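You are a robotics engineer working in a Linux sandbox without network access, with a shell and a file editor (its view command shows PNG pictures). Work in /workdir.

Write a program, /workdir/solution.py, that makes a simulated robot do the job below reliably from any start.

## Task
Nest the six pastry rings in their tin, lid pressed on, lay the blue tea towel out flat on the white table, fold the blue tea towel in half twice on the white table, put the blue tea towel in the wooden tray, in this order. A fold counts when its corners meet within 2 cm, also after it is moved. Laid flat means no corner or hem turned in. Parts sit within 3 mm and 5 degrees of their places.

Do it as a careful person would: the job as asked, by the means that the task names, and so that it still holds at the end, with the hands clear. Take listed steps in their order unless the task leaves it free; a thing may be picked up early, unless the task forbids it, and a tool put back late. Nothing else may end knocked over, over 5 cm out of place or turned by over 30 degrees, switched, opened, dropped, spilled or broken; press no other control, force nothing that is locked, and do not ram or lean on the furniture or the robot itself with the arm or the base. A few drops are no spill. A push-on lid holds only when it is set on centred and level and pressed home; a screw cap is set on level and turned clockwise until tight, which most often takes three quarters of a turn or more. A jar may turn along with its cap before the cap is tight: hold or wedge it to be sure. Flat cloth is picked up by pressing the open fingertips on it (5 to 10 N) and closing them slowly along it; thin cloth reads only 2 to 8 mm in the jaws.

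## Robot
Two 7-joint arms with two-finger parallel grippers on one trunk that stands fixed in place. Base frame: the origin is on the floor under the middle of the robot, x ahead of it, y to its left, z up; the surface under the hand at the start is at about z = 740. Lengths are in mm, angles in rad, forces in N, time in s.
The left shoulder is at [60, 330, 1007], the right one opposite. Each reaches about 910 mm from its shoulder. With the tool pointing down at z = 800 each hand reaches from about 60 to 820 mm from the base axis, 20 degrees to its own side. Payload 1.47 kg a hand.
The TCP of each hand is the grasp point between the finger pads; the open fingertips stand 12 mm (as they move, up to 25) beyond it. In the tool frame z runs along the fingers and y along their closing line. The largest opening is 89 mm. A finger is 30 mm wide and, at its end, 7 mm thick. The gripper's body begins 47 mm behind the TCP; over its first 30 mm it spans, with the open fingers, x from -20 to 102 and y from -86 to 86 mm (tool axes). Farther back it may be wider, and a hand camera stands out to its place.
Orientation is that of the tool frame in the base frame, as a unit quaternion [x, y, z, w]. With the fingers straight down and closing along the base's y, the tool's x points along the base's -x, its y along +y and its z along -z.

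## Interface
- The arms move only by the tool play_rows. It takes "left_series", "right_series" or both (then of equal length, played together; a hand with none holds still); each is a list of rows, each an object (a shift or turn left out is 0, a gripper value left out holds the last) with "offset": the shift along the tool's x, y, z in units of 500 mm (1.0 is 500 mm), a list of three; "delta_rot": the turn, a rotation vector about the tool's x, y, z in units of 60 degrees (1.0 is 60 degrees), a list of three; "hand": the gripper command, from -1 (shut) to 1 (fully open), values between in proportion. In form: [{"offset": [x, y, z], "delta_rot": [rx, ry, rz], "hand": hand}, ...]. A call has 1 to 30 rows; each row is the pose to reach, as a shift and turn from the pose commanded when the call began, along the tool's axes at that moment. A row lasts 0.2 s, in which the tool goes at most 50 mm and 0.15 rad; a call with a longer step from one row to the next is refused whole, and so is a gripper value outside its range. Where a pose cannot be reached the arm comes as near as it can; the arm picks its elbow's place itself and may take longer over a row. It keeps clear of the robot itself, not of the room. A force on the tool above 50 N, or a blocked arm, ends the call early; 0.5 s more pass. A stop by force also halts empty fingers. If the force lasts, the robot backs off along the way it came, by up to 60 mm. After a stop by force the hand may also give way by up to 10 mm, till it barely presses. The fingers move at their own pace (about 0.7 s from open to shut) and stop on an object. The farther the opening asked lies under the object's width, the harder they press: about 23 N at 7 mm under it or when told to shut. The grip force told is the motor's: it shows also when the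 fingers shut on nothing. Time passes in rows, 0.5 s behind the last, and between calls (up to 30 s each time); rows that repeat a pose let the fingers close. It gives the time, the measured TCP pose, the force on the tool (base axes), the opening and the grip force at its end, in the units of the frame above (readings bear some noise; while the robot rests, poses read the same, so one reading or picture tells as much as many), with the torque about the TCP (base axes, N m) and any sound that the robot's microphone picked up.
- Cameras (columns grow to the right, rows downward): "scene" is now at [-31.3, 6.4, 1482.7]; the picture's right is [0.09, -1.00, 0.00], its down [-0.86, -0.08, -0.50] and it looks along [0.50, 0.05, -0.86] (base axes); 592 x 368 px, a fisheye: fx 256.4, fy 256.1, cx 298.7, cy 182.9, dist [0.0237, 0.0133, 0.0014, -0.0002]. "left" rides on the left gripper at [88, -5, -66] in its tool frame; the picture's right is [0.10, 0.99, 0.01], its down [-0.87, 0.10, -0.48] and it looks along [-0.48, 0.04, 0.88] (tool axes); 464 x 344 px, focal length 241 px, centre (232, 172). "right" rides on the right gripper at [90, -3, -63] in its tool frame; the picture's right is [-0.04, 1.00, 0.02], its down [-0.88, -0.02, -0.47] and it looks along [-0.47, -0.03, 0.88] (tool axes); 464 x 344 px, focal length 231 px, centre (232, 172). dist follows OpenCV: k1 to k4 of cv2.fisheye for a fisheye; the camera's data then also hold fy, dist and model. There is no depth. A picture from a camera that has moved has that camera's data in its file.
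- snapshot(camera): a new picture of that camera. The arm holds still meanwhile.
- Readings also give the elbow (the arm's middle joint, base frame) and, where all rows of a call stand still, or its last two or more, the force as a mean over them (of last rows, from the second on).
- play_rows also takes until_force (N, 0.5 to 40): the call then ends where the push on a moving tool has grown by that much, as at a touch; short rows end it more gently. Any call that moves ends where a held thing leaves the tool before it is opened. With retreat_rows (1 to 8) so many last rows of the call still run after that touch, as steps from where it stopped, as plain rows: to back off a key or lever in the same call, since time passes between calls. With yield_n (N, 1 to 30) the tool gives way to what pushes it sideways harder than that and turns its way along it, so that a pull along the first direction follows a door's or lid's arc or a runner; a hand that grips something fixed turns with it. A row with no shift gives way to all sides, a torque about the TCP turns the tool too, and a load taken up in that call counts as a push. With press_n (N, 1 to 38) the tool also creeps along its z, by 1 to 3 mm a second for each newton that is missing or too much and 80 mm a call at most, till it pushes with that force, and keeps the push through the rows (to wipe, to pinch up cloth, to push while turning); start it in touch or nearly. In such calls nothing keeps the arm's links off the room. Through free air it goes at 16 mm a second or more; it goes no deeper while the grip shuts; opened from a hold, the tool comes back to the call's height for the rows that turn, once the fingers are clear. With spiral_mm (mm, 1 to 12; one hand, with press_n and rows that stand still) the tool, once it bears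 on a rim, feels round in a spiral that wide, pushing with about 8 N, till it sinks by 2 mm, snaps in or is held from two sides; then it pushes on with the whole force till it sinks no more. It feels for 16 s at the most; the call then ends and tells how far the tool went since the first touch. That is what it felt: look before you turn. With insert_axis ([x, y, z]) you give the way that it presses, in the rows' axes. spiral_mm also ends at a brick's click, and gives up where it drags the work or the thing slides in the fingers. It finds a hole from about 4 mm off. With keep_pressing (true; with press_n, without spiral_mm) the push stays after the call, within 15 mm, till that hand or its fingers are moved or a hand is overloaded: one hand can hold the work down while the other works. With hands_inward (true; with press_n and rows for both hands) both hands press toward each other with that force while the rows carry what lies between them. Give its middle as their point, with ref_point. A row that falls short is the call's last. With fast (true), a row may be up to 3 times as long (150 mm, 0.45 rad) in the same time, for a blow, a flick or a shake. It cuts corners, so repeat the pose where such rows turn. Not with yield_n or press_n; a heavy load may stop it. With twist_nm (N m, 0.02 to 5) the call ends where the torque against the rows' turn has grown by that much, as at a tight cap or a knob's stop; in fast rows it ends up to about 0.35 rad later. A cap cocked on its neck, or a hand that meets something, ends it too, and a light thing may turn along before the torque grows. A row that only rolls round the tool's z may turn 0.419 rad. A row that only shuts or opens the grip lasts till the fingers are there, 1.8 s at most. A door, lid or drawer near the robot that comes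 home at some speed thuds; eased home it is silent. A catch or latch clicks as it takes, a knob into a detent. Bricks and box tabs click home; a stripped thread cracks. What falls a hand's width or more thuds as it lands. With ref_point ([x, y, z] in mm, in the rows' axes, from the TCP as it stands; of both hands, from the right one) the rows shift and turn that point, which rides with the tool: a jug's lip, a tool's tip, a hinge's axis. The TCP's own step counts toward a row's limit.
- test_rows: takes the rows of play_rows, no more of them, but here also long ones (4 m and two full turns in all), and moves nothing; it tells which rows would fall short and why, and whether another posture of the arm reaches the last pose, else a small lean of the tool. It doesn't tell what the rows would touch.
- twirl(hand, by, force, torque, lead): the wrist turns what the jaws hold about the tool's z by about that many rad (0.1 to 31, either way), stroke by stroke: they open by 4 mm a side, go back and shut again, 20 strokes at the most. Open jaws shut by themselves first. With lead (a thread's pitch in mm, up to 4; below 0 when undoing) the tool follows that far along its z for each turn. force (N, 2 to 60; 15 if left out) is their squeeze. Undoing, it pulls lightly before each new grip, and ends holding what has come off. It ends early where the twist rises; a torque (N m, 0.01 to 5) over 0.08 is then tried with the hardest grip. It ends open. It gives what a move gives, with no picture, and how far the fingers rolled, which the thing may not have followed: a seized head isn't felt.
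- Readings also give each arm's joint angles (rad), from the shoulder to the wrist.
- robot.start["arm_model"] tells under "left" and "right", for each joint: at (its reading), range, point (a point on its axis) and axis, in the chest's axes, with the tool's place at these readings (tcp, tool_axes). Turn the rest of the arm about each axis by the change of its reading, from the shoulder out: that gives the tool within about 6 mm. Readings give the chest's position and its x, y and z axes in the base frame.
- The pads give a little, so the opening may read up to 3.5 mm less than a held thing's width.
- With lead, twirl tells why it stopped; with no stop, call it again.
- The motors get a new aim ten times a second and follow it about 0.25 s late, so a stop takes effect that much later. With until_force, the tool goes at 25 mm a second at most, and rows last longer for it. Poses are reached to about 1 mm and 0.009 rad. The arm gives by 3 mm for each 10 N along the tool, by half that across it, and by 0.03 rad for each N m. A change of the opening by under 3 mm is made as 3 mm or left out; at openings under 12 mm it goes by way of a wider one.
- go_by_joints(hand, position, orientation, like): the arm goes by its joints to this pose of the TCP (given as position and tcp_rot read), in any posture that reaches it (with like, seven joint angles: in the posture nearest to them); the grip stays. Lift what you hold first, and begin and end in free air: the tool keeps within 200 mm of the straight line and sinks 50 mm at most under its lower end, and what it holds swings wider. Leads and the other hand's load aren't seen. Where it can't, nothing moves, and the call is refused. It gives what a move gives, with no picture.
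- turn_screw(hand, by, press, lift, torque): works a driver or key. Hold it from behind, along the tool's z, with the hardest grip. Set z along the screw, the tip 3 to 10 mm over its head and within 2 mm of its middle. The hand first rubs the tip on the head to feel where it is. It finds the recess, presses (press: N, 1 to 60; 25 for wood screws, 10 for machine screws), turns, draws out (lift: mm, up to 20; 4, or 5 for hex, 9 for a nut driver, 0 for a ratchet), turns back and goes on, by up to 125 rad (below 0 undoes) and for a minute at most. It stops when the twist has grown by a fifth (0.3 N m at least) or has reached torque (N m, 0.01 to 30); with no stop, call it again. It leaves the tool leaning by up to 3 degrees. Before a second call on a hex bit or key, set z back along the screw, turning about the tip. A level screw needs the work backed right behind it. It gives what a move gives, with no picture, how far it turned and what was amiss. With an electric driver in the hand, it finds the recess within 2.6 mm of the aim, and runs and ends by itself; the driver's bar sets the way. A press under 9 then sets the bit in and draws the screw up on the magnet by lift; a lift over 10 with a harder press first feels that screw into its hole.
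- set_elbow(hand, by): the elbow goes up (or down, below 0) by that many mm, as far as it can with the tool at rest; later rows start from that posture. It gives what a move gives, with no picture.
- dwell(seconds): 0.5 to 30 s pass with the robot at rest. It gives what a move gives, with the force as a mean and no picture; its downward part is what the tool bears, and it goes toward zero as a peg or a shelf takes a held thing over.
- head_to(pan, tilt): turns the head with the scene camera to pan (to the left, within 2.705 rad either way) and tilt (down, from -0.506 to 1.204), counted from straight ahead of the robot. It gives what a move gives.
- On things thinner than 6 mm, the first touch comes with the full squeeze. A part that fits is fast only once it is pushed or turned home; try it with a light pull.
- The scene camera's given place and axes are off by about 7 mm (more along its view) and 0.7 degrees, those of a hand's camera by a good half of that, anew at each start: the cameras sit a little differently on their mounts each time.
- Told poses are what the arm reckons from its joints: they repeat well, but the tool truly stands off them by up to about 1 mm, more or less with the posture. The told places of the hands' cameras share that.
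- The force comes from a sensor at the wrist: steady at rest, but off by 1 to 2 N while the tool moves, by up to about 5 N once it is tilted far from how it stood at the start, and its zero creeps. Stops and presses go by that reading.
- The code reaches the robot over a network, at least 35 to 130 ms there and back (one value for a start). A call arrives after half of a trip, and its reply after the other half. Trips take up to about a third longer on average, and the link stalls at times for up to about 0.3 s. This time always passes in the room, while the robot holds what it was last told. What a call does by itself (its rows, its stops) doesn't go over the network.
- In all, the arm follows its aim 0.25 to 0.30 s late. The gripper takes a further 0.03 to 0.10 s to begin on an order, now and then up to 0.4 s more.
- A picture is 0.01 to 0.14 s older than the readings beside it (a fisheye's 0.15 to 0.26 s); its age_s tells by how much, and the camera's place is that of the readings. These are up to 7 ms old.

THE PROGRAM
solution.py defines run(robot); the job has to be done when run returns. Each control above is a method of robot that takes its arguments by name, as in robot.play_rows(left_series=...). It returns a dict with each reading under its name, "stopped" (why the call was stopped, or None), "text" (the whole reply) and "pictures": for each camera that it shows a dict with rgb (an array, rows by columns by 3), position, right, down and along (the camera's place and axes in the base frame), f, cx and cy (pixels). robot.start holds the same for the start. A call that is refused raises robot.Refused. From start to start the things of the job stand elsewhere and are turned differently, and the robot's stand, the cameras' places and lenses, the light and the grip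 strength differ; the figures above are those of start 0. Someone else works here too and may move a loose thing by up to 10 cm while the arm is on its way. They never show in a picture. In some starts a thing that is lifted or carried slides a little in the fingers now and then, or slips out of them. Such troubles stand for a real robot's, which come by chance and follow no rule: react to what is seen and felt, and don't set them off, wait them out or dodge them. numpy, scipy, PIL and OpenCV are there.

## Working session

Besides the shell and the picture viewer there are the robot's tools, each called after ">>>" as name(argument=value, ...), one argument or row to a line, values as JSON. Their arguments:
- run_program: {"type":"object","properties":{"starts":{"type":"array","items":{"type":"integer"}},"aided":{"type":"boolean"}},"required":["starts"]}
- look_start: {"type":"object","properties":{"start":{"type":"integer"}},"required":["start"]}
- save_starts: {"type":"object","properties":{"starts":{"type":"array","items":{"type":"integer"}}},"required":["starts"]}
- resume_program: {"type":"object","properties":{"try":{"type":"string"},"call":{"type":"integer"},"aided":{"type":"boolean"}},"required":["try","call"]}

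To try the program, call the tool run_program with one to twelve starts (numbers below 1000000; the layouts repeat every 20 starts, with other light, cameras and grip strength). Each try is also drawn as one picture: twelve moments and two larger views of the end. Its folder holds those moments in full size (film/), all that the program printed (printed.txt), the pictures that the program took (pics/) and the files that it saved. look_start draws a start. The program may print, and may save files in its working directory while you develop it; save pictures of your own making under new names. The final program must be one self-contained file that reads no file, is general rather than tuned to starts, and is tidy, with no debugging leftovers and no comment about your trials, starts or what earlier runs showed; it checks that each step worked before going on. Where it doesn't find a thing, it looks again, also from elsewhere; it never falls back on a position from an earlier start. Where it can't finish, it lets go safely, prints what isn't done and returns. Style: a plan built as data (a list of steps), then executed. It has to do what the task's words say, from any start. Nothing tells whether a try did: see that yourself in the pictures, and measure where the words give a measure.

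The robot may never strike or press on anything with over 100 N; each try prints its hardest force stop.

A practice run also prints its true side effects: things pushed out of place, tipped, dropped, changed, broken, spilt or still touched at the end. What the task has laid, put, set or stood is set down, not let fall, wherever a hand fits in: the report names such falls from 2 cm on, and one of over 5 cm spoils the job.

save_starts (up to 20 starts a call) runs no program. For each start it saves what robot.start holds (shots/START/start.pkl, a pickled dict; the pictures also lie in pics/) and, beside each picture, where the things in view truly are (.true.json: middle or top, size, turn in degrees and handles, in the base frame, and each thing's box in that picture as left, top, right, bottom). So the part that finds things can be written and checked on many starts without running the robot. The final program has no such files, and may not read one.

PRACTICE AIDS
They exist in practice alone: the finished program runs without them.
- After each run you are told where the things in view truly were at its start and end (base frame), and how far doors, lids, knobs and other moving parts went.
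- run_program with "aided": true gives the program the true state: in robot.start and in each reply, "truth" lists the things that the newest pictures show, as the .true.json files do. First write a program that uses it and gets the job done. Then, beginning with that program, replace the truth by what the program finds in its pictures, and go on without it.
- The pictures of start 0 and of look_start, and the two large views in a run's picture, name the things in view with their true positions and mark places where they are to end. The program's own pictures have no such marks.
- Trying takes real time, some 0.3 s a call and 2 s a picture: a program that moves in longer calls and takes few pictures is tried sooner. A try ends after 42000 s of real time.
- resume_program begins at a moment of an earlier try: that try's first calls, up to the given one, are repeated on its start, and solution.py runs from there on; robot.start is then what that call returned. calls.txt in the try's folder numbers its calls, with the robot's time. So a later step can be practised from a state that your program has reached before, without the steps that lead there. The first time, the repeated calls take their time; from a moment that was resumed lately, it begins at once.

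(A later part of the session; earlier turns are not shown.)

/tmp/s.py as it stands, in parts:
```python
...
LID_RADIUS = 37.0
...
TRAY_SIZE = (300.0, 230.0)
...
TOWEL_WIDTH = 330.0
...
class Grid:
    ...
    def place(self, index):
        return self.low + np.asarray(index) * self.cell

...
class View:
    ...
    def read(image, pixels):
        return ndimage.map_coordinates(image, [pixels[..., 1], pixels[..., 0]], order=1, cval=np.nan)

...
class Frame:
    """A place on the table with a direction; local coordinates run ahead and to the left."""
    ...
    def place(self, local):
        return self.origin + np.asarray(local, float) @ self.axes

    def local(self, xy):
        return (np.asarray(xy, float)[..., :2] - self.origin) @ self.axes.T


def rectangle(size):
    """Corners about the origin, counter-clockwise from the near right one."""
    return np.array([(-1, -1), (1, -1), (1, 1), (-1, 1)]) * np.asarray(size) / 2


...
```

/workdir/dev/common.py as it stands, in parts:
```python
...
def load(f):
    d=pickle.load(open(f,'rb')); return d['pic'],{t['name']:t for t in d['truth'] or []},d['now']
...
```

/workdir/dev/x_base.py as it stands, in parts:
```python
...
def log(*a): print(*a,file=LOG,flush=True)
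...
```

```bash
cd /workdir && cat src/72_towel.py src/90_plan.py
```

```text
class TowelWork:
    """Spreads the towel in the lane between the tin and the tray, folds it and puts it away."""

    def __init__(self, bench):
        self.bench, self.rig, self.hands = bench, bench.rig, Hands(bench)
        self.tried = []  # the tips at which the towel, as it lies, did not come up

    @property
    def lane(self):
        """The frame of the free lane: from the front edge, along its middle."""
        bench = self.bench
        left = bench.table.local(bench.tin.centre)[1] - LID_RADIUS
        right = bench.table.local(bench.tray.place(rectangle(TRAY_SIZE)))[:, 1].max()
        return Frame(bench.table.place((0, max((left + right) / 2, left - TOWEL_WIDTH / 2 - 55))), bench.table.yaw)

    def abreast(self, depth, height, span, turns=(1, 1), lean=0.0, swing=0.0, tilts=(0.0, 0.0)):
        """Both hands side by side over the lane.

        turns: each wrist's outward turn, in right angles. lean: the fingers point ahead by this much.
        swing: the pair is turned about its middle. tilts: each hand's fingers point inward by this much.
        """
        line = Frame(self.lane.place((depth, 0)), self.lane.yaw + swing)
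        return {hand: self.hands.spot(hand, line.place((0, SIDE[hand] * span / 2)), height,
                                      line.yaw + SIDE[hand] * turned * np.pi / 2, (lean, -SIDE[hand] * inward) @ line.axes)
                for hand, turned, inward in zip(HANDS, turns, tilts)}

    # Looking

    def border(self, views, centre=None, half=380.0, cell=1.5, height=3.0):
        grid = Grid.around(self.lane.place((250, 0)) if centre is None else centre, half, cell)
        return outline(towel_mask(views, grid, self.bench.z + height, self.bench.table), grid)

    def look_down(self, hand, xy, height, yaw):
        """A picture of a place from a hand that stands this high."""
        self.hands.carry({hand: self.hands.spot(hand, xy + (45 - 0.3 * height) * heading(yaw), height, yaw)},
                         step=45, hold=1, opening=OPEN)
        return self.rig.look(hand)

    def survey(self, depth, height):
        """Pictures from both hands over the lane."""
        self.hands.carry(self.abreast(depth, height, 250, tilts=(0.35, 0.35)), step=45, hold=1, opening=OPEN)
        return [self.rig.look(hand) for hand in HANDS]

    def sheet(self, folds, slack=14.0):
        """The towel's outline in the lane, which has to be that of so many folds, and the pictures that show it."""
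        depth, height, length, width = SHAPES[folds]
        views = self.survey(depth, height)
        sheet = fit_sheet(self.border(views), self.lane.yaw)
        for near, far in ((0, 1), (3, 2)):
            side = sheet.corners[near] - sheet.corners[far]
            if folds and self.lane.local(sheet.corners[near])[0] < 5 and np.linalg.norm(side) > length - 2 * OVERHANG:
                sheet.corners[near] = sheet.corners[far] + (length - 2) * unit(side)
        if not sheet.measures(length, width, slack) or self.bench.off_tray(sheet.corners).min() < 0:
            raise Stuck("the towel does not lie " + ("squarely folded" if folds else "flat"))
        return sheet, views

    # Finding a short edge

    def room(self, xy):
        """How far a place lies from the tin, the tray and the drop in front of the table."""
        bench = self.bench
        return min(distance(xy, bench.tin.centre) - LID_RADIUS, bench.off_tray(xy), bench.table.local(xy)[0] + 15)

    def take_tip(self, hand, tip, turned):
        """Look at a tip from close by and pinch it; if it stays down, reach lower with the outer finger."""
        for rise in (0.0, 3.5):
            view = self.look_down(hand, tip.place, 125, self.hands.across(hand, tip, turned))
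            border = self.border([view], tip.place, 130, 1.0)
            outward = border @ -tip.inward - 3 * np.maximum(np.linalg.norm(border - tip.place, axis=1) - 30, 0)
            close = tip_at(border, int(outward.argmax()))
            if distance(close.place, tip.place) > 55 or self.room(close.place) < ELBOW_ROOM - 7:
                raise Stuck("the towel's tip was no longer in its place")
            with suppress(Stuck):
                return self.hands.scoop({hand: close}, turned, 52, rise)
            self.hands.release([hand], 52)
        raise Stuck("the towel's tip did not come up")

    def take_any_tip(self, middle):
        """Pinch a tip, if possible an open corner of one layer, or else the towel's middle; gives the hand."""
        bench = self.bench
        bench.park("left")
        views = [self.look_down("right", middle + (0, 10), 360, -np.pi / 2)]
        border = self.border(views, middle)

        def strain(tip, hand):
            return max(distance(tip.place, SHOULDER[hand]) - FULL_REACH, 0) - 0.02 * SIDE[hand] * self.lane.local(tip.place)[1]

        def merit(choice):
            tip = choice[0]
            misses = sum(distance(tip.place, place) < 40 for place in self.tried)
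            return (1000 * corner_likeness(views, tip, bench.z + 3) - 0.4 * self.lane.local(tip.place)[0]
                    - strain(*choice) - 400 * misses)

        choices = [(tip, min(HANDS, key=partial(strain, tip))) for tip in find_tips(border) if self.room(tip.place) > ELBOW_ROOM]
        if not choices:
            self.hands.gather({"right": (border.mean(axis=0), -np.pi / 2, (0.0, 0.0))}, 60, floor=TRAY_FLOOR + 5)
            return "right"
        for spare in range(min(len(choices), 3))[::-1]:
            tip, hand = max(choices, key=merit)
            self.tried.append(tip.place)
            bench.park(OTHER[hand])
            self.take_tip(hand, tip, 0)
            if self.rig.opening(hand) < ONE_PLEAT or not spare:
                return hand
            self.rig.shift([hand], z=-12)
            self.hands.release([hand], 52)
            self.rig.shift([hand], z=70)

    def take_lowest_corner(self, hand):
        """Draw the lowest corner of the hanging towel out over the table and pinch it; gives how far it hung."""
        hands, lane, holder, side = self.hands, self.lane, OTHER[hand], SIDE[hand]

        def held(across, height):
            return hands.spot(holder, lane.place((140, side * across)), height, lane.yaw - 0.4 * side)

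        aside, yaw = lane.place((140, side * 310)), lane.yaw + side * 1.5 * np.pi
        hands.carry({holder: [hands.spot(holder, hands.tips(holder), 130), held(60, 600)],
                     hand: [hands.spot(hand, lane.place((200, side * 350)), 240),
                            hands.spot(hand, aside, 240, yaw, 0.55 * heading(yaw))]})
        self.tried.clear()
        hands.release([hand], OPEN)
        plane = Grid((-160, 200), (160, 550), 2.0)
        squares = blue_squares(hanging_dye(self.rig.look(hand), hands.tips(holder), lane.axes[0], plane), plane)
        length = plane.xy[squares, 1].max(initial=280) + 12
        hands.carry({holder: [held(140, length + 40), held(0, length - 40), held(-230, length - 215)]}, step=25)
        view = self.look_down(hand, lane.place((140, side * 90)), 250, yaw)
        tip = farthest_tip(self.border([view], lane.place((140, side * 60)), 250), side * lane.axes[1])
        if side * lane.local(tip.place)[1] < -30 or self.room(tip.place) < ELBOW_ROOM:
            raise Stuck("the towel's lowest corner did not come to lie in the open")
        self.take_tip(hand, tip, 2)
        return length

    def open_tips(self, view):
        """The tips that lie free in front of the hands."""
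        return [tip for tip in find_tips(self.border([view]))
                if self.lane.local(tip.place)[0] < 260 and self.room(tip.place) > ELBOW_ROOM]

    def lay_loose_corners(self, length):
        """Spread the hands and trail the towel's loose corners onto the table behind them.

        The hand next to the uppermost corner keeps its hold and is given; the other one lets go.
        """
        hands, lane = self.hands, self.lane

        def ridge(depth, height, span):
            return {hand: hands.spot(hand, lane.place((depth, SIDE[hand] * span / 2 - 15)), height) for hand in HANDS}

        hands.carry(ridge(90, 350, hands.span()))
        span = hands.stretch(min(length - 15, 480))
        hands.carry(together(ridge(20, 350, span), ridge(100, 270, span), ridge(350, 125, span)), step=25)
        tips = [lane.local(tip.place) for tip in self.open_tips(self.rig.look("scene"))]
        keeper = HANDS[int(min(tips, key=tuple)[1] < -15)] if tips else min(HANDS, key=self.rig.opening)
        self.lay_down(OTHER[keeper])
        return keeper

    def lay_down(self, hand):
        """Lay one hand's part of the towel down at the back, and raise the hand."""
        hands, place = self.hands, self.lane.place((330, 145 * SIDE[hand] - 15))
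        hands.carry({hand: hands.spot(hand, place, 40)})
        hands.release([hand], 50)
        hands.carry({hand: hands.spot(hand, place, 180)}, step=45)

    def take_next_corner(self, hand):
        """Pinch the loose corner that shares a short edge with the other hand's; False if it does not show."""
        lane, held = self.lane, self.hands.tips(OTHER[hand])
        view = self.look_down(hand, lane.place((160, -40 * SIDE[hand])), 250, lane.yaw + SIDE[hand] * np.pi)

        def misfit(tip):
            return abs(distance(at(tip.place, self.bench.z), held) - TOWEL_WIDTH + 70) + 50 * abs(tip.angle - np.pi / 2)

        tips = [tip for tip in self.open_tips(view) if misfit(tip) < 75]
        if tips:
            self.take_tip(hand, min(tips, key=misfit), 1)
        else:
            self.bench.park(hand)
        return bool(tips)

    def take_short_edge(self, middle):
        """Pass the towel from hand to hand till they have the corners of a short edge; gives the hand that had its first."""
        keeper = self.take_any_tip(middle)
        for _ in range(7):
            length = self.take_lowest_corner(OTHER[keeper])
            if length > TOWEL_LENGTH - 20:
                keeper = self.lay_loose_corners(length)
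                if not self.take_next_corner(OTHER[keeper]):
                    continue
                if self.rig.opening(keeper) < ONE_PLEAT:
                    return keeper
            keeper = OTHER[keeper]
            self.hands.carry({keeper: self.hands.spot(keeper, self.lane.place((160, 70 * SIDE[keeper])), 110)})
            self.lay_down(OTHER[keeper])
        raise Stuck("no short edge of the towel was found")

    def hang(self, span, limit, turns):
        """Raise the towel by two corners and draw them apart; gives the span at which to carry it."""
        self.hands.carry(self.abreast(HANG_DEPTH, HANG, span, turns))
        return self.hands.stretch(limit)

    def hanging_width(self):
        top, plane = at(self.lane.place((HANG_DEPTH, 0)), self.bench.z + HANG), Grid((-220, 90), (220, 240), 3.0)
        dye = ndimage.uniform_filter(hanging_dye(self.rig.look("scene"), top, self.lane.axes[1], plane), 5)
        mask = largest_patch(ndimage.grey_closing(dye, 7) > max(0.15, 0.3 * np.percentile(dye, 99)))
        return mask.sum(axis=0).mean() * plane.cell

    def untwist(self, keeper):
        """Turn the hand whose corner was not seen till the towel hangs wide; gives the hands' span and turns."""
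        self.hands.carry(self.abreast(HANG_DEPTH, 220, 250, [0.5 if hand == keeper else 1 for hand in HANDS]))
        widths = {}
        for turned in (0.7, 3):
            turns = tuple(turned if hand == keeper else 1.2 for hand in HANDS)
            span = self.hang(235, 265, turns)
            widths[span, turns] = self.hanging_width()
            if widths[span, turns] > TOWEL_WIDTH - 32:
                break
        span, turns = max(widths, key=widths.get)
        self.hands.carry(self.abreast(HANG_DEPTH, HANG, span, turns))
        return span, turns

    def take_corners(self, depth, end):
        """Pinch both corners of the towel's far (1) or near (-1) end, sliding it clear first; False unless they lie open."""
        for needed in (ELBOW_ROOM, ELBOW_ROOM, ELBOW_ROOM - 5):
            border = self.border(self.survey(depth, 200))
            tips = {hand: farthest_tip(border, (end, SIDE[hand]) @ self.lane.axes) for hand in HANDS}
            left, right = (tips[hand].place for hand in HANDS)
            if abs(distance(left, right) - TOWEL_WIDTH + 12) > 24 or not all(tip.square for tip in tips.values()):
                break
            if min(self.room(left), self.room(right)) > needed:
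                self.hands.scoop(tips, 1, 44)
                return True
            start = Frame((left + right) / 2, bearing(left - right) - np.pi / 2)
            aside = np.clip(-self.lane.local(start.origin)[1], -40, 40)
            self.hands.slide(start, Frame(start.place((30, aside)), self.lane.yaw), -40 * end)
        return False

    def open_out(self):
        """Get hold of a short edge and trail the other one flat over the table."""
        self.bench.park(*HANDS)
        border = self.border([self.rig.look("scene")], half=600, cell=3.0)
        nearly_flat = cv2.contourArea(border.astype(np.float32)) > 0.8 * TOWEL_LENGTH * TOWEL_WIDTH
        if nearly_flat and self.take_corners(120, -1):
            span, turns = self.hang(265, 300, (1, 1)), (1, 1)
        else:
            span, turns = self.untwist(self.take_short_edge(border.mean(axis=0)))
        self.hands.carry(together(*[self.abreast(depth, height, span, turns) for depth, height in
                                    ((490, 475), (240, 360), (-30, 200), (130, 120), (130, 30))]))
        self.hands.release(HANDS, 50)
        self.hands.carry(self.abreast(130, 140, span, turns), step=45)

    # Laying out, folding and putting away

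    def lay_flat(self):
        """Take the towel up by its far corners and draw it flat over the table's front edge."""
        hands = self.hands
        if not self.take_corners(220, 1):
            raise Stuck("the towel's far corners do not lie open")
        span = self.hang(265, 300, (1, 1))
        hands.carry(together(*[self.abreast(depth, height, span, (turned, turned), lean) for depth, height, turned, lean in (
            (-45, HANG, 1, 0), (-45, 420, 1, 0), (60, 370, 1, 0), (240, 180, 1, 0), (410, 50, 1.3, 0), (480, 16, 1.5, 0.4))]))
        hands.release(HANDS, 30)
        self.rig.shift(HANDS, z=35, opening=60)

    def draw_back(self):
        """Draw the flat towel back by its near end, which unrolls the tips that were pinched."""
        start = self.sheet(0, 30)[0].frame
        self.hands.slide(start, Frame(start.place((-24, 0)), start.yaw), 38 - TOWEL_LENGTH / 2)

    def square_up(self):
        """Press the corners flat by pairs, and draw out the shorter diagonal till the towel lies square."""
        for round_ in range(3):
            sheet, _ = self.sheet(0, 16)
            pairs = sorted(({"left": sheet.tip(index + 2), "right": sheet.tip(index)} for index in (0, 1)),
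                           key=lambda pair: distance(pair["left"].place, pair["right"].place))
            short, long = (distance(pair["left"].place, pair["right"].place) for pair in pairs)
            if not round_:
                self.hands.press(pairs[1])
            elif long - short < 9:
                return
            self.hands.press(pairs[0], pull=min(0.4 * (long - short), 9))

    def spread(self):
        self.open_out()
        self.lay_flat()
        self.draw_back()
        self.square_up()

    def fold(self):
        """Lift the towel by the middles of its long edges and draw both halves over the front edge together."""
        hands, lane = self.hands, self.lane
        sheet, views = self.sheet(0)
        left, right = edge_middles(views, sheet.corners, self.bench.z + 3)
        crease = Frame((left + right) / 2, (2 * sheet.frame.yaw + bearing(left - right) - np.pi / 2) / 3)
        span, drop = distance(left, right) - 32, TOWEL_LENGTH / 2
        hands.gather({hand: (crease.place((0, SIDE[hand] * span / 2)), crease.yaw + SIDE[hand] * np.pi / 2, (0.0, 0.0))
                      for hand in HANDS}, 46)
        held, end = partial(self.abreast, span=span - 3), drop + 75
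        hands.carry({hand: shifted(self.rig.aim[hand], -2 * SIDE[hand] * crease.axes[1], drop - 20) for hand in HANDS})
        hands.carry(together(held(lane.local(crease.origin)[0], drop + 25), held(-45, drop + 25), held(-45, drop - 50),
                             held(40, drop - 75), held(end - 110, 55, lean=-0.2), held(end - 30, 25, lean=-0.5),
                             held(end, 12, lean=-0.5)), step=25)
        hands.release(HANDS, 26)
        hands.carry(together(held(end + 22, 52, lean=-0.5), held(end, 130)))

    def slide_to_edge(self, folds):
        """Slide the folded towel till its loose ends overhang the table; gives its corners."""
        lane, length = self.lane, SHAPES[folds][2]
        for _ in range(4):
            sheet, _ = self.sheet(folds, 20)
            if np.abs(lane.local(sheet.corners[[0, 3]])[:, 0] + OVERHANG).max() < 9:
                return sheet.corners
            goal = Frame(lane.place((length / 2 - OVERHANG - 3, -10)), lane.yaw)
            if folds == 1:
                self.hands.slide(sheet.frame, goal, -35)
            else:
                self.bench.park("left")
                self.hands.slide(sheet.frame, goal, -15, ["right"])
        raise Stuck("the towel did not slide to the table's edge")

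    def lying_end(self):
        """The frame of the end that lies on the table below the hands: its origin is the right corner."""
        lane = self.lane
        depth, across = lane.local(self.border([self.rig.look(hand) for hand in HANDS], lane.place((100, 0)), 220, 1.0)).T
        end = (depth < depth.min() + 25) & (np.abs(across) < 70)
        side = (np.abs(depth - depth.min() - 40) < 20) & (across < 0)
        if end.sum() < 20 or not side.any():
            raise Stuck("the towel's end did not come to lie on the table")
        slope, offset = np.polyfit(across[end], depth[end], 1)
        right = np.median(across[side])
        return Frame(lane.place((offset + slope * right, right)), lane.yaw - slope)

    def fold_again(self):
        """Lift the folded towel by one side, trail the other side onto the table and lay the first back on it."""
        hands, lane = self.hands, self.lane
        _, _, crease, loose = self.slide_to_edge(1)
        edge, width = Frame(loose, bearing(crease - loose)), distance(crease, loose)
        swings = np.linspace(-np.pi / 2, 0, 6)
        hands.carry(together(*[self.abreast(130, 150, 290, (2.5, 1), swing=swing) for swing in swings[[2, 0]]]), step=45)
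        hands.carry({"left": hands.spot("left", crease, 100), "right": hands.spot("right", loose, 100)})
        beside = hands.clasp("right", lane.place((-FINGER_WIDTH / 2 - 4, lane.local(loose)[1])), -lane.axes[1], lane.yaw - np.pi)
        hands.scoop({"left": Tip(crease, unit((-1, -1) @ edge.axes), np.pi / 2)}, 1.5, 46, 1.5)
        grips = {"left": np.array([22, width - 31]), "right": np.array([37, edge.local(beside)[0] - 3])}
        held = partial(self.abreast, span=grips["left"][1] - grips["right"][1] - 3, turns=(3, 1), tilts=(0.25, 0))
        hands.carry(together(held(130, 200, swing=swings[0]), *[held(130, 335, swing=swing) for swing in swings]), step=25)
        hands.carry(together(held(-45, 335), held(-45, 250), held(40, 225), held(325, 125)), step=25)
        end = self.lying_end()

        def over(ahead, height, lean, turns=(2.5, 1)):
            return {hand: hands.spot(hand, end.place(grips[hand] + (ahead - SURPLUS, 4)), height, end.yaw + SIDE[hand] * turned * np.pi / 2,
                                     (lean, tilt) @ end.axes) for hand, turned, tilt in zip(HANDS, turns, (-0.25, 0))}

        hands.carry(over(100, 110, 0, (3, 1)), step=15, hold=1)
        end = self.lying_end()
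        hands.carry(together(over(60, 85, 0.2), over(20, 50, 0.4)), step=15)
        hands.carry(over(0, 20, 0.5), step=10, hold=1)
        hands.release(HANDS, 30)
        hands.carry(over(-25, 50, 0.5), opening=70)
        hands.carry(over(20, 130, 0))
        hands.press({"right": Tip(end.origin, unit((1, 1) @ end.axes), np.pi / 2)}, floor=4)

    def in_tray(self):
        """The towel's outline in the tray."""
        bench, tray = self.bench, self.bench.tray
        bench.travel({"right": reaching("right", tray.place((0, 70)), bench.z + 230, tray.yaw - np.pi / 2)}, hold=1, opening=OPEN)
        view = self.rig.look("right")
        bench.note_tray(view, tray)
        return fit_sheet(self.border([view], tray.origin, 260, height=TRAY_FLOOR + 5), tray.yaw)

    def put_away(self):
        """Take the folded towel by its four loose corners, so that they stay together, and trail it into the tray."""
        bench, hands, lane = self.bench, self.hands, self.lane
        bench.find_tray()
        loose = self.slide_to_edge(2)[0]
        bench.park("left")
        hands.carry({"right": hands.spot("right", loose, 100, lane.yaw - np.pi)})
        hands.clasp("right", lane.place((-FINGER_WIDTH / 2 - 4, lane.local(loose)[1])), lane.axes[1], lane.yaw - np.pi)
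        start = Frame(loose, lane.yaw + np.pi / 2)
        goal = Frame(bench.tray.place((-TOWEL_LENGTH / 4, TOWEL_WIDTH / 4)), bench.tray.yaw)
        slant = np.arctan(TOWEL_WIDTH / TOWEL_LENGTH)

        def held(corner, floor, back, height, lean, hanging):
            """A pose over the towel's diagonal; the more it hangs, the more the jaws are turned to hang it straight."""
            facing = Frame(corner.place((37, -8)) + back * heading(corner.yaw - slant), corner.yaw - hanging * slant)
            return hands.spot("right", facing.origin, floor + height, facing.yaw - 1.5 * np.pi, (lean, hanging * slant) @ facing.axes)

        rise = ((25, 45, 0.4, 0.2), (90, 90, 0.2, 0.6), (200, 180, 0, 1), (250, 235, 0, 1), (250, 320, 0, 1))
        hands.carry({"right": [held(start, 0, *stage) for stage in rise]}, step=20)
        hands.carry({"right": [held(goal, TRAY_FLOOR, *stage) for stage in rise[::-1]]}, step=20)
        hands.carry({"right": held(goal, TRAY_FLOOR, 0, 20, 0.5, 0)}, step=10, hold=1)
        hands.release(["right"], 30)
        self.rig.shift(["right"], -25 * goal.axes[0], 30, opening=70)
        hands.carry({"right": held(goal, TRAY_FLOOR, 20, 110, 0, 0)})
        hands.press({"right": Tip(goal.origin, unit((1, -1) @ goal.axes), np.pi / 2)}, floor=TRAY_FLOOR + 4)

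    def check_put_away(self):
        sheet = self.in_tray()
        if not sheet.measures(TOWEL_LENGTH / 2, TOWEL_WIDTH / 2, 16) or self.bench.off_tray(sheet.corners).max() > 0:
            raise Stuck("the towel does not lie folded in the tray")

    def let_go(self):
        """Bring what the hands still hold of the towel down in the lane, and clear them."""
        hands, rig = self.hands, self.rig

        def bring(depth, height):
            way = self.lane.place((depth, 0)) - np.mean([hands.tips(hand)[:2] for hand in hands.holding], axis=0)
            rig.move({hand: hands.spot(hand, hands.tips(hand)[:2] + way, height) for hand in hands.holding}, step=30)

        with suppress(Stuck):
            self.bench.park(*set(HANDS) - hands.holding)
        if any(hands.tips(hand)[2] > self.bench.z + 60 for hand in hands.holding):
            bring(150, 430)
            for hand in [hand for hand in hands.holding if rig.opening(hand) < EMPTY]:
                hands.release([hand], OPEN)
                self.bench.park(hand)
            if hands.holding:
                bring(380, 65 if len(hands.holding) == 2 else 35)
        if hands.holding:
            hands.release(list(hands.holding), 50)
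        self.bench.park(*HANDS)


# ---------------------------------------------------------------- the plan


@dataclass
class Step:
    """A step of the job. Its functions raise Stuck where they fail.

    check: looks whether the step's result holds; the steps without one test theirs as they go.
    """
    name: str
    work: Callable
    let_go: Callable
    tries: int
    check: Optional[Callable] = None


def make_plan(bench):
    tin, towel, park = TinWork(bench), TowelWork(bench), partial(bench.park, *HANDS)
    return [
        Step("look over the table", bench.explore, park, 3),
        *[Step(f"nest the {name} ring", partial(tin.nest, radius), tin.let_go, 7)
          for name, radius in zip(RING_NAMES, RING_RADII)],
        Step("press the lid on", tin.close, tin.let_go, 7),
        Step("lay the towel out flat", towel.spread, towel.let_go, 10, partial(towel.sheet, 0)),
        Step("fold the towel in half", towel.fold, towel.let_go, 5, partial(towel.sheet, 1)),
        Step("fold the towel in half again", towel.fold_again, towel.let_go, 5, partial(towel.sheet, 2)),
        Step("put the towel in the tray", towel.put_away, towel.let_go, 4, towel.check_put_away),
        Step("clear the hands", park, park, 2),
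    ]


def succeeds(step, action):
    try:
        if action:
            action()
    except Stuck as trouble:
        print(f"{step.name}: {trouble}")
        return False
    return True


def run(robot):
    """Work through the plan; after a failure, go on behind the last step whose result still holds."""
    plan, done = make_plan(Bench(robot)), 0
    while done < len(plan):
        step = plan[done]
        if succeeds(step, step.work) and succeeds(step, step.check):
            done += 1
            continue
        succeeds(step, step.let_go)
        step.tries -= 1
        if not step.tries:
            print("Not done:", "; ".join(step.name for step in plan[done:-1]))
            return
        while done and not succeeds(plan[done - 1], plan[done - 1].check):
            done -= 1
    print("Done.")
```

```bash
cd /workdir && cat src/35_arms.py src/50_bench.py src/34_cloth.py; cat dev/z25.py dev/mkx.sh
```

```text
# ---------------------------------------------------------------- what the arms can do

# A hand as balls in tool axes (x, y, z, radius): fingers, body, camera and wrist.
HAND_BALLS = np.array([(0, 0, 10, 24), (0, 0, -20, 34), (0, 42, -70, 36), (0, -42, -70, 36),
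                       (0, 0, -115, 52), (0, 0, -170, 50), (0, 0, -240, 62),
                       (95, 0, -76, 32), (62, 0, -115, 22)], float)


def clearance(tool, other):
    """The gap between two hands."""
    first, second = (hand[:3] + HAND_BALLS[:, :3] @ tool_axes(hand).T for hand in (tool, other))
    apart = np.linalg.norm(first[:, None] - second, axis=-1)
    return float((apart - HAND_BALLS[:, 3] - HAND_BALLS[:, 3:]).min())


def arm_slack(hand, tool):
    """How much farther the arm could stretch."""
    fingers = tool_axes(tool)[:, 2]
    wrist = tool[:3] - WRIST_LENGTH * fingers - at(SHOULDER[hand], SHOULDER_Z)
    crank = unit(np.cross(fingers, [-wrist[1], wrist[0], 0]))
    return ARM_LENGTH - float(np.linalg.norm(wrist - WRIST_CRANK * crank))


def tips_at(xy, z, yaw, lean=(0.0, 0.0), opening=0.0):
    """The pose that puts the middle between the fingertips at a place."""
    tool = pose(xy, z, yaw, lean)
    tool[:3] -= fingertip(opening) * tool_axes(tool)[:, 2]
    return tool


def reaching(hand, xy, z, yaw, lean=(0.0, 0.0)):
    """Like tips_at, with the fingers leaning outward as far as it takes to get there."""
    outward = unit(np.subtract(xy[:2], SHOULDER[hand]))
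    tools = [tips_at(xy, z, yaw, lean + extra * outward) for extra in np.arange(0, 1.3, 0.025)]
    return max(tools, key=lambda tool: min(arm_slack(hand, tool), 0.0))


def within_wrist(hand, xy, yaw):
    """The nearest yaw that the wrist can take at this place."""
    middle = bearing(np.subtract(xy[:2], SHOULDER[hand])) + SIDE[hand] * np.pi
    return float(np.clip(yaw, middle - WRIST_RANGE, middle + WRIST_RANGE))


def yaw_choices(hand, xy, yaw, period=np.pi):
    """The yaws that are the same to the jaws and that the wrist can take."""
    yaws = yaw + period * np.arange(-round(12 / period), round(12 / period) + 1)
    return [choice for choice in yaws if within_wrist(hand, xy, choice) == choice]


# ---------------------------------------------------------------- getting to know the table

SWEEPS = ((90, 240), (170, 350), (20, 290))  # depths behind the front edge at which the hands look
CLEAR = 115.0  # a TCP this far over the table passes over everything on it


class Bench:
    """The table and where things stand on it."""

    def __init__(self, robot):
        self.rig = Rig(robot)
        self.z = ROUGH_TABLE_Z
        self.grid = Grid((150, -750), (1050, 750), 5.0)
        self.cloth = np.zeros(self.grid.shape, bool)
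        self.table = self.tray = self.tin = None
        self.parts = []

    def travel(self, goals, **options):
        """Go to these poses over the things on the table."""
        ways = {}
        for hand, goal in goals.items():
            ways[hand] = np.array([self.rig.aim[hand], goal, goal])
            ways[hand][:2, 2] = np.maximum(ways[hand][:2, 2], self.z + CLEAR)
        if not self.rig.move(ways, **options):
            raise Stuck("an arm did not get to its place")

    def park(self, *hands):
        goals = {hand: pose((250, 480 * SIDE[hand]), 1080, SIDE[hand] * np.pi / 2) for hand in hands}
        if any(distance(self.rig.aim[hand][:3], goals[hand][:3]) > 20 for hand in hands):
            self.travel(goals, opening=OPEN)
            for hand in hands:
                self.rig.relax(hand)

    def sweep(self, depths):
        """Pictures from both hands as they pass along the table."""
        views = {hand: [] for hand in HANDS}
        for depth, way in zip(depths, (1, -1)):
            for middle in (155, 5, -145)[::way]:
                self.rig.move({hand: reaching(hand, self.table.place((depth, middle + 175 * SIDE[hand])),
                                              self.z + 175, SIDE[hand] * np.pi / 2) for hand in HANDS}, hold=1)
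                for hand in HANDS:
                    views[hand].append(self.rig.look(hand))
        return views

    def calibrate(self):
        """Find how the hand cameras sit, from their own fingers against the table."""
        fits = {hand: [] for hand in HANDS}
        for depth, middle in ((90, 155), (90, 5), (180, 80), (240, -60)):
            self.travel({hand: pose(self.table.place((depth, middle + 175 * SIDE[hand])), self.z + 200,
                                    SIDE[hand] * np.pi / 2) for hand in HANDS}, opening=OPEN)
            for hand in HANDS:
                view = self.rig.look(hand)
                fits[hand].append(fit_mount(view, self.rig.position(hand), self.rig.axes(hand), self.rig.opening(hand)))
                self.rig.mount[hand] = max(fits[hand], key=lambda fit: fit[1])[0]
            if all(max(share for _, share in fits[hand]) > 0.9 for hand in HANDS):
                break

    def note(self, views):
        """Take stock of the parts and of the cloths in a sweep's pictures."""
        parts, votes = [], np.zeros(self.grid.shape)
        for view in views["left"] + views["right"]:
            below = view.position[:2] + 110 * unit(view.axes[2, :2])
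            parts += spot_parts(view, Grid.around(below, 230, 1.0), self.z)
            red, blue = view.tints()
            dyed, seen = view.sample(at(self.grid.xy, self.z + 20), np.maximum(blue, 0) - red)
            votes += np.where(dyed > 0.22, 1.0, -1.0) * seen
        self.parts = [part for part in distinct(parts) if self.table.local(part.centre)[0] > -20]
        self.cloth = ndimage.binary_opening(ndimage.binary_closing(votes > 0, iterations=3), iterations=2)
        self.cloth &= self.table.local(self.grid.xy)[..., 0] > 30

    def off_tray(self, xy):
        return (np.abs(self.tray.local(xy)) - np.divide(TRAY_SIZE, 2)).max(axis=-1)

    def room(self, xy, without=None):
        """How far places lie from the cloths, the tray and the parts."""
        xy = np.asarray(xy)
        gaps = [self.grid.sample(ndimage.distance_transform_edt(~self.cloth) * self.grid.cell, xy), self.off_tray(xy)]
        gaps += [np.linalg.norm(xy - part.centre, axis=-1) - part.radius for part in self.parts if part is not without]
        return np.min(gaps, axis=0)

    def bare_spot(self, near):
        """A free place on the table that both hands reach."""
        xy = self.grid.xy.reshape(-1, 2)
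        stretch = np.max([np.linalg.norm(xy - SHOULDER[hand], axis=1) for hand in HANDS], axis=0)
        room = np.minimum(self.room(xy), self.table.local(xy)[:, 0] - 10)
        effort = 0.05 * np.linalg.norm(xy - near, axis=1) + np.maximum(stretch - EASY_REACH + 20, 0)
        return xy[np.argmax(np.minimum(room, 70) - effort)]

    def touch_table(self):
        rig, spot = self.rig, self.bare_spot(self.table.place((150, 0)))
        self.park("right")
        self.travel({"left": tips_at(spot, self.z + 30, np.pi / 2)}, opening=0)
        for rise, step in ((0, 2.5), (4, 1.0)):
            rig.shift(["left"], z=rise)
            if rig.go("left", tips_at(spot, self.z - 25, np.pi / 2), step=step, until_force=3):
                raise Stuck("the table was not felt")
        felt = rig.position("left")[2] - fingertip(0)
        if abs(felt - self.z) > 18:
            raise Stuck("something lay where the table was to be felt")
        self.z = felt

    def find_tray(self):
        """The tray, roughly from the head and then closely from the right hand."""
        guesses = [Frame(self.table.place((depth, side)), self.table.yaw + yaw) for depth in range(140, 540, 20)
                   for side in range(-800, 200, 20) for yaw in (-0.3, -0.15, 0, 0.15, 0.3)]
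        self.park(*HANDS)
        rough, _ = find_tray(self.rig.look("scene"), self.z, guesses)
        self.travel({"right": reaching("right", rough.place((-20, 20)), self.z + 260, rough.yaw - np.pi / 2)})
        self.note_tray(self.rig.look("right"), rough)

    def note_tray(self, view, expected):
        tray, score = find_tray(view, self.z, [expected])
        if score < 0.45:
            raise Stuck("the tray was not found")
        self.tray = tray

    def explore(self):
        self.rig.call("head_to", pan=0.0, tilt=0.9)
        self.park(*HANDS)
        self.table = find_front_edge([self.rig.look("scene")], self.z)
        self.find_tray()
        self.calibrate()
        views = self.sweep(SWEEPS[0])
        self.rig.white = {hand: np.median([table_white(view) for view in views[hand]], axis=0) for hand in HANDS}
        self.note(views)
        self.touch_table()
        self.table = find_front_edge(views["left"] + views["right"], self.z)
        self.note(views)


# ---------------------------------------------------------------- the towel in pictures


@dataclass
class Tip:
    """A place where the towel's outline comes to a point."""
    place: np.ndarray
    inward: np.ndarray
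    angle: float

    @property
    def square(self):
        return abs(self.angle - np.pi / 2) < 0.4


@dataclass
class Sheet:
    """A four-sided outline: its corners, counter-clockwise from the near right one, and its deepest flaw."""
    corners: np.ndarray
    flaw: float

    @property
    def sides(self):
        return np.linalg.norm(self.corners - np.roll(self.corners, -1, axis=0), axis=1)

    @property
    def frame(self):
        return Frame(self.corners.mean(axis=0), bearing([-1, 1, 1, -1] @ self.corners))

    def tip(self, index):
        corner = self.corners[index]
        return Tip(corner, unit(unit(self.corners[index - 1] - corner) + unit(self.corners[index - 3] - corner)), np.pi / 2)

    def measures(self, length, width, slack):
        """Whether it is a clean rectangle of this length ahead and this width across."""
        return self.flaw < slack + 5 and np.abs(self.sides - [length, width] * 2).max() < slack


def grown(mask, by, grid):
    return ndimage.distance_transform_edt(~mask) * grid.cell <= by


def dye_map(views, points):
    """How blue these points look in the nearest pictures, and which of them any picture shows."""
    dye, seen = 0.0, 0.0
    for view in views:
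        red, blue = view.tints()
        values, in_view = view.sample(points, (blue - red) * (blue > -0.12) * (view.rgb[..., 0] < 250))
        weight = in_view / np.linalg.norm(points - view.position, axis=-1) ** 8
        dye, seen = dye + values * weight, seen + weight
    return dye / (seen + 1e-60), seen > 0


def blue_squares(dye, grid):
    """The largest group of the towel's squares."""
    squares = dye > max(0.3, 0.55 * np.percentile(dye, 99.8))
    squares = ndimage.binary_opening(squares, iterations=int(np.ceil(1.4 / grid.cell)))
    return squares & largest_patch(grown(squares, 15, grid))


def towel_mask(views, grid, z, table):
    """The cells of the table that the towel covers: its blue squares and the pale stripes beside them."""
    dye, seen = dye_map(views, at(grid.xy, z))
    seen &= table.local(grid.xy)[..., 0] > 0
    squares = blue_squares(dye * seen, grid)
    if squares.sum() * grid.cell ** 2 < 600:
        raise Stuck("the towel is not in sight")
    near = grown(squares, 16, grid) & seen
    around = grown(near, 25, grid) & ~near & seen
    mask = near & (dye > 0.075 + np.clip(np.median(dye[around]) if around.any() else 0, -0.03, 0.05))
    return largest_patch(ndimage.binary_fill_holes(~grown(~grown(mask, 14, grid), 14, grid)))


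def hanging_dye(view, top, sideways, grid):
    """How blue an upright plane looks; the grid runs sideways and down from a point."""
    return dye_map([view], top + grid.xy @ [at(sideways, 0), (0, 0, -1)])[0]


def outline(mask, grid):
    """Points along a patch's border, 2 mm apart."""
    contours, _ = cv2.findContours(mask.astype(np.uint8), cv2.RETR_EXTERNAL, cv2.CHAIN_APPROX_NONE)
    points = ndimage.gaussian_filter1d(grid.place(max(contours, key=len)[:, 0, ::-1]), 1.5, axis=0, mode="wrap")
    points = np.vstack([points, points[:1]])
    run = np.r_[0, np.cumsum(np.linalg.norm(np.diff(points, axis=0), axis=1))]
    return np.stack([np.interp(np.arange(0, run[-1], 2.0), run, axis) for axis in points.T], axis=-1)


def tip_at(border, index):
    """The tip at a point of the border; where straight edges meet there, it is their crossing."""
    sides = [border[(index + way * np.arange(8, 36)) % len(border)] for way in (1, -1)]
    middles = [side.mean(axis=0) for side in sides]
    ways = [unit(np.linspace(-1, 1, len(side)) @ side) for side in sides]
    angle = float(np.arccos(np.clip(ways[0] @ ways[1], -1, 1)))
    runs = np.linalg.lstsq(np.transpose([ways[0], -ways[1]]), middles[1] - middles[0], rcond=None)[0]
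    crossing = middles[0] + runs[0] * ways[0]
    if abs(angle - np.pi / 2) < 0.35 and distance(crossing, border[index]) < 13:
        return Tip(crossing, unit(ways[0] + ways[1]), angle)
    return Tip(border[index], unit(np.mean(middles, axis=0) - border[index]), angle)


def find_tips(border):
    """The border's outward points."""
    chord = np.roll(border, -15, axis=0) - np.roll(border, 15, axis=0)
    out = border - np.roll(border, 15, axis=0)
    sense = np.sign(cv2.contourArea(border.astype(np.float32), oriented=True))
    bulge = sense * (out[:, 0] * chord[:, 1] - out[:, 1] * chord[:, 0]) / (np.linalg.norm(chord, axis=1) + 1e-9)
    peaks = (bulge > 10) & (bulge == ndimage.maximum_filter1d(bulge, 25, mode="wrap"))
    return [tip_at(border, index) for index in np.flatnonzero(peaks)]


def farthest_tip(border, direction):
    return tip_at(border, int(np.argmax(border @ direction)))


def corner_likeness(views, tip, z):
    """How well the outline and the squares at a tip match those of an open corner, up to 1."""
    grid = Grid.around(tip.place, 90, 1.5)
    dye, _ = dye_map(views, at(grid.xy, z))
    patch = Grid((-18, -18), (54, 54), 3.0).xy.reshape(-1, 2)
    patch = patch[patch.sum(axis=1) < 75]
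    bands = [np.where((patch * TOWEL_ROWS / TOWEL_LENGTH + start) % 1 < STRIPE, 0.3, 1.0) * (patch > 0) for start in (0, STRIPE)]
    models = [first[:, 0] * second[:, 1] for first in bands for second in bands]
    places = Grid.around(tip.place, 12, 3.0).xy.reshape(-1, 1, 2)
    seen = np.vstack([grid.sample(dye, Frame(places, bearing(tip.inward) - np.pi / 4 + swing).place(patch))
                      for swing in np.linspace(-0.5, 0.5, 9)])
    return float(np.nan_to_num(1 - cdist(models, seen, "correlation")).max())


def edge_middles(views, corners, z):
    """The middles of the flat towel's left and right edges, counted off on its rows of squares."""
    starts, ways = corners[[3, 0]], corners[[2, 1]] - corners[[3, 0]]
    run = (np.arange(20 * TOWEL_ROWS) + 0.5) / (20 * TOWEL_ROWS)
    dye, _ = dye_map(views, at(np.linspace(*(starts[:, None] + run[:, None] * ways[:, None]), 64), z))
    first_square = (1 - STRIPE) / 2 * np.sign(dye[:, 1:5].mean() - dye[:, -5:-1].mean())
    wave = np.exp(2j * np.pi * (TOWEL_ROWS * run - first_square)) * (np.abs(run - 0.5) < 2 / TOWEL_ROWS)
    ahead = np.angle([strip.mean(axis=0) @ wave for strip in (dye[2:10], dye[-10:-2])]) / (2 * np.pi * TOWEL_ROWS)
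    return starts + (0.5 + ahead[:, None]) * ways


def fit_sheet(border, yaw):
    """The four straight sides that fit a border, as seen looking along this yaw."""
    turned = yaw + wrap(np.radians(cv2.minAreaRect(border.astype(np.float32))[2]) - yaw, np.pi / 2)
    normals, offsets = [], []
    for outward in turned + np.pi / 2 * np.arange(-2, 2):
        side = Frame(np.zeros(2), outward)
        out, along = side.local(border).T
        fitted = chosen = (out > out.max() - 45) & (np.abs(along - along.mean()) < 0.44 * np.ptp(along))
        if chosen.sum() < 10:
            raise Stuck("the towel does not have four sides")
        for _ in range(4):
            slope, offset = np.polyfit(along[fitted], out[fitted], 1)
            off = np.abs(out - slope * along - offset)
            fitted = chosen & (off <= np.percentile(off[chosen], 75))
        normals.append(side.place((1.0, -slope)))
        offsets.append(offset)
    corners = np.array([np.linalg.solve([normals[i], normals[i - 3]], [offsets[i], offsets[i - 3]]) for i in range(4)])
    off = np.abs(border @ np.transpose(normals) - offsets).min(axis=1)
    blunt = np.linalg.norm(border - corners[:, None], axis=-1).min(axis=1)
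    return Sheet(corners, float(max(off.max(), blunt.max())))


def gaps(c): return 'gaps '+' '.join('%d%d:%d'%(i,j,distance(c[i],c[j])) for i in range(4) for j in range(i))+' top %d'%(TRUTH['blue tea towel']['top_z']-Z)
def exp(b,w):
    global Z; Z=b.z
    rig,hands,lane=b.rig,w.hands,w.lane
    carry=hands.carry; n=[0]
    def c2(goals,step=30.0,**o):
        g=goals.get('right')
        if WATCH and isinstance(g,list) and len(g)==5:
            n[0]+=1
            for k,p in enumerate(g):
                carry({'right':p},step,**o)
                if n[0]==2:
                    if k==0: carry({'left':hands.spot('left',lane.place((330,20)),200,0.4*np.pi,(-0.35,-1.05))},step=45)
                    snap(rig,'left','lay%d'%k)
            return
        carry(goals,step,**o)
    hands.carry=c2
    cl=hands.clasp
    def c3(*a):
        print(gaps(rep('before clasp',()))); r=cl(*a); print(gaps(rep('clasped',('right',)))); return r
    hands.clasp=c3
    w.put_away(); s=w.in_tray(); print(gaps(rep('tray put',('right',))),s.sides.round(),s.flaw)
WATCH=True
#!/bin/bash
# mkx.sh "rundirs" experiment.py... : solution that loads the matching state and calls exp(b,w)
cd /workdir
S=$(for d in $1; do grep -h '^STATE' $d/log.txt | tail -1 | cut -d' ' -f3-; done | paste -sd,)
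cat > dev/yr.py <<F
def run(robot):
    begin(robot); b=Bench(robot); w=TowelWork(b); snap(b.rig,'scene','first'); t=TRUTH['linen tray']['top']
    load_state(b,min([$S],key=lambda s:distance(s['tray'][0],t[:2]))); save_state(b)
    global rep
    def rep(tag,cams=('scene',)):
        vs=[snap(b.rig,cam,tag.replace(' ','')) for cam in cams]; c=np.array(TRUTH['blue tea towel']['own_corners'],float); c=np.c_[w.lane.local(c),c[:,2]-b.z]
        print(tag,'#%d s%d'%(STATE['calls'],STATE['n']),' '.join('%d,%d,%d'%tuple(p) for p in c.round()),'/'.join('%.1f'%b.rig.opening(h) for h in HANDS if b.rig.opening(h)<20)); return c
    try: exp(b,w)
    except Stuck as e: log('STUCK',e); print('STUCK',e); rep('stuck')
F
shift
bash dev/mk.sh dev/y_base.py "$@" dev/yr.py
```

```bash
cd /workdir && grep -l "arm_model" dev/*.py | head; python3 - <<'E'
import pickle,json,glob,numpy as np
s=pickle.load(open(sorted(glob.glob('shots/*/start.pkl'))[0],'rb'))
m=s['arm_model']['right']
print(m if len(str(m))<2500 else str(m)[:2500])
f=sorted(glob.glob('shots/0/pics/*scene*.true.json'))[0]
t=json.load(open(f)); print([ (x.get('name'),) for x in t] if isinstance(t,list) else t.keys())
E
grep -h '^STATE' runs/0[4-7]*/log.txt | tail -1 | cut -c1-600; grep -n "def load_state" -A12 dev/y_base.py
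```

```text
{'at': [0.40317, -0.01344, 0.07138, 1.83347, 0.00122, 1.32191, -2.66634], 'range': [[-3.05433, 3.05433], [-2.02458, 2.05949], [-3.05433, 3.05433], [-0.05236, 3.15905], [-3.05433, 3.05433], [-1.65806, 3.10669], [-3.05433, 3.05433]], 'point': [[60.0, -330.0, 0.0], [60.0, -330.0, 0.0], [56.4, -331.5, 293.0], [103.1, -307.6, 293.7], [415.3, -147.2, 284.3], [415.3, -147.2, 284.3], [482.9, -112.5, 187.3]], 'axis': [[0.0, 0.0, 1.0], [-0.3924, 0.9198, 0.0], [-0.0123, -0.0053, 0.9999], [-0.4569, 0.8895, -0.001], [0.8621, 0.4426, -0.2467], [-0.4567, 0.8896, 0.0002], [-0.0005, 0.0, -1.0]], 'slides': [False, False, False, False, False, False, False], 'tcp': [482.8, -112.5, 37.5], 'tool_axes': [[-1.0, 0.0009, 0.0005], [0.0009, 1.0, 0.0], [-0.0005, 0.0, -1.0]]}
dict_keys(['time_s', 'things'])
STATE 1 {'z': 734.6413601349979, 'table': ([222.0, 0.0], 0.008726646259971648), 'tray': ([443.6567679834347, -422.8641698773097], 0.06272664625997162), 'tin': [480.1935155955938, 169.62783076231202], 'mount': {'left': [-1.600672233442816, 2.44217186381472, 9.228785858564361, -0.0010206177109311678, -0.008637670137292512, -0.0014966017351899928], 'right': [-1.0579989273187596, 0.6653793959506625, 6.3506777557323115, 0.0018224798378139418, 0.0008417215793396349, -0.008052284660135734]}, 'white': {'left': [164.5, 145.0, 124.0], 'right': [140.5, 125.5, 108.5]}}
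39:def load_state(b,s):
40-    b.z=s['z']; b.table=Frame(np.array(s['table'][0]),s['table'][1]); b.tray=Frame(np.array(s['tray'][0]),s['tray'][1]); b.tin=Part(np.array(s['tin']),TIN_RADIUS,1); b.rig.mount={h:np.array(m) for h,m in s['mount'].items()}; b.rig.white={h:np.array(m) for h,m in s['white'].items()}
```

```bash
cd /workdir && cat src/*.py > /tmp/s.py && python3 - <<'E'
import json,glob,re,sys
exec(open('/tmp/s.py').read())
S={}
for f in sorted(glob.glob('runs/0*/log.txt')):
    n=int(re.search(r'start(\d+)',f).group(1))
    for l in open(f):
        if l.startswith('STATE'):
            try: s=eval(l.split(' ',2)[2])
            except Exception as e: continue
            S[n%20]=(f,s)
for k in range(20):
    t=json.load(open(sorted(glob.glob('shots/%d/pics/*scene*.true.json'%k))[0]))['things']
    names={x['name']:x for x in t}
    if k==0: print(list(names))
    if k in S:
        s=S[k][1]; table=Frame(np.array(s['table'][0]),s['table'][1]); tray=Frame(np.array(s['tray'][0]),s['tray'][1])
        left=table.local(s['tin'])[1]-LID_RADIUS; right=table.local(tray.place(rectangle(TRAY_SIZE)))[:,1].max()
        lane=Frame(table.place((0,max((left+right)/2,left-TOWEL_WIDTH/2-55))),table.yaw)
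        oth=[(n[:12],lane.local(np.array(x.get('middle',x.get('top'))[:2])).round().astype(int).tolist()) for n,x in names.items() if not any(w in n for w in('ring','tin','tray','blue','table','lid'))]
        print(k,lane.origin.round(),round(np.degrees(lane.yaw)),'tin',lane.local(s['tin']).round(),'tray',tray.origin.round(),round(np.degrees(tray.yaw)),oth)
    else: print(k,'no state', [ (n,np.round(x.get('middle',x.get('top')))) for n,x in names.items() if 'tray' in n])
E
```

```text
['smallest pastry ring', 'very small pastry ring', 'small pastry ring', 'medium pastry ring', 'large pastry ring', 'largest pastry ring', 'tin lid', 'blue tea towel', 'white table', 'linen tray', 'ring tin', 'wooden tray', 'green t-shirt']Traceback (most recent call last):
  File "<stdin>", line 19, in <module>
TypeError: 'NoneType' object is not subscriptable
```

```bash
cd /workdir && cat > dev/t27.py <<'E'
import json,glob,re,sys
exec(open('/tmp/s.py').read())
S={}
for f in sorted(glob.glob('runs/0*/log.txt')):
    n=int(re.search(r'start(\d+)',f).group(1))
    for l in open(f):
        if l.startswith('STATE'):
            try: s=eval(l.split(' ',2)[2])
            except Exception as e: continue
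            S[n%20]=(f,s)
for k in range(20):
    t=json.load(open(sorted(glob.glob('shots/%d/pics/*scene*.true.json'%k))[0]))['things']
    names={x['name']:x for x in t}
    if k==0: print([names[n] for n in ('linen tray','wooden tray','green t-shirt')])
    if k in S:
        s=S[k][1]; table=Frame(np.array(s['table'][0]),s['table'][1]); tray=Frame(np.array(s['tray'][0]),s['tray'][1])
        left=table.local(s['tin'])[1]-LID_RADIUS; right=table.local(tray.place(rectangle(TRAY_SIZE)))[:,1].max()
        lane=Frame(table.place((0,max((left+right)/2,left-TOWEL_WIDTH/2-55))),table.yaw)
        print(k,lane.origin.round(),round(np.degrees(lane.yaw)),'tin',lane.local(s['tin']).round(),'tray',tray.origin.round(),round(np.degrees(tray.yaw)),'nl',tray.place((-117,82)).round())
    else: print(k,'no state')
E
python3 dev/t27.py
```

```text
[{'name': 'linen tray', 'top': [658.0, -350.0, 746.0], 'size': [214.0, 284.0], 'yaw': -75.0}, {'name': 'wooden tray', 'centre': [658.0, -350.0, 755.0], 'size': [230.0, 300.0, 30.0], 'yaw': -75.0, 'tilt': 0, 'foot_top_z': [740.0, 770.0], 'box': [364, 99, 442, 168]}, {'name': 'green t-shirt', 'centre': [535.0, 528.0, 768.0], 'corners': [[444.0, 433.0, 744.0], [603.0, 429.0, 757.0], [598.0, 630.0, 755.0], [496.0, 619.0, 783.0]], 'top_z': 820.0, 'own_corners': [[592.0, 475.0, 742.0], [501.0, 503.0, 741.0], [592.0, 593.0, 741.0], [580.0, 549.0, 777.0]], 'lies_open': 0.22, 'neck': [569.0, 556.0, 769.0], 'box': [152, 124, 208, 166]}]
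0 [354. -22.] 6 tin [253. 251.] tray [ 654. -344.] 14 nl [ 520. -294.]
1 [207. -17.] -5 tin [260. 257.] tray [ 428. -384.] -6 nl [ 320. -290.]
2 [300. -32.] -4 tin [252. 254.] tray [ 463. -389.] 1 nl [ 346. -308.]
3 [ 307. -111.] 5 tin [242. 257.] tray [ 571. -454.] 4 nl [ 448. -381.]
4 no state
5 [ 365. -118.] -4 tin [254. 257.] tray [ 582. -479.] -3 nl [ 468. -391.]
6 no state
7 [366.  -6.] 4 tin [243. 257.] tray [ 558. -342.] 8 nl [ 431. -276.]
8 [223. -86.] 0 tin [260. 253.] tray [ 444. -423.] 4 nl [ 322. -348.]
9 no state
10 [ 265. -195.] -7 tin [257. 257.] tray [ 414. -584.] -12 nl [ 316. -480.]
11 [293. -65.] 4 tin [237. 221.] tray [ 573. -360.] 12 nl [ 442. -303.]
12 [ 355. -143.] -5 tin [235. 249.] tray [ 590. -506.] -10 nl [ 489. -404.]
13 [291. -19.] -4 tin [259. 236.] tray [ 454. -379.] 10 nl [ 324. -318.]
14 no state
15 [244. -19.] 6 tin [245. 232.] tray [ 567. -337.] 22 nl [ 428. -304.]
16 no state
17 [272.  -1.] 0 tin [237. 257.] tray [ 515. -355.] 2 nl [ 396. -277.]
18 [266.   2.] 5 tin [238. 257.] tray [ 494. -319.] 6 nl [ 369. -250.]
19 no state
```

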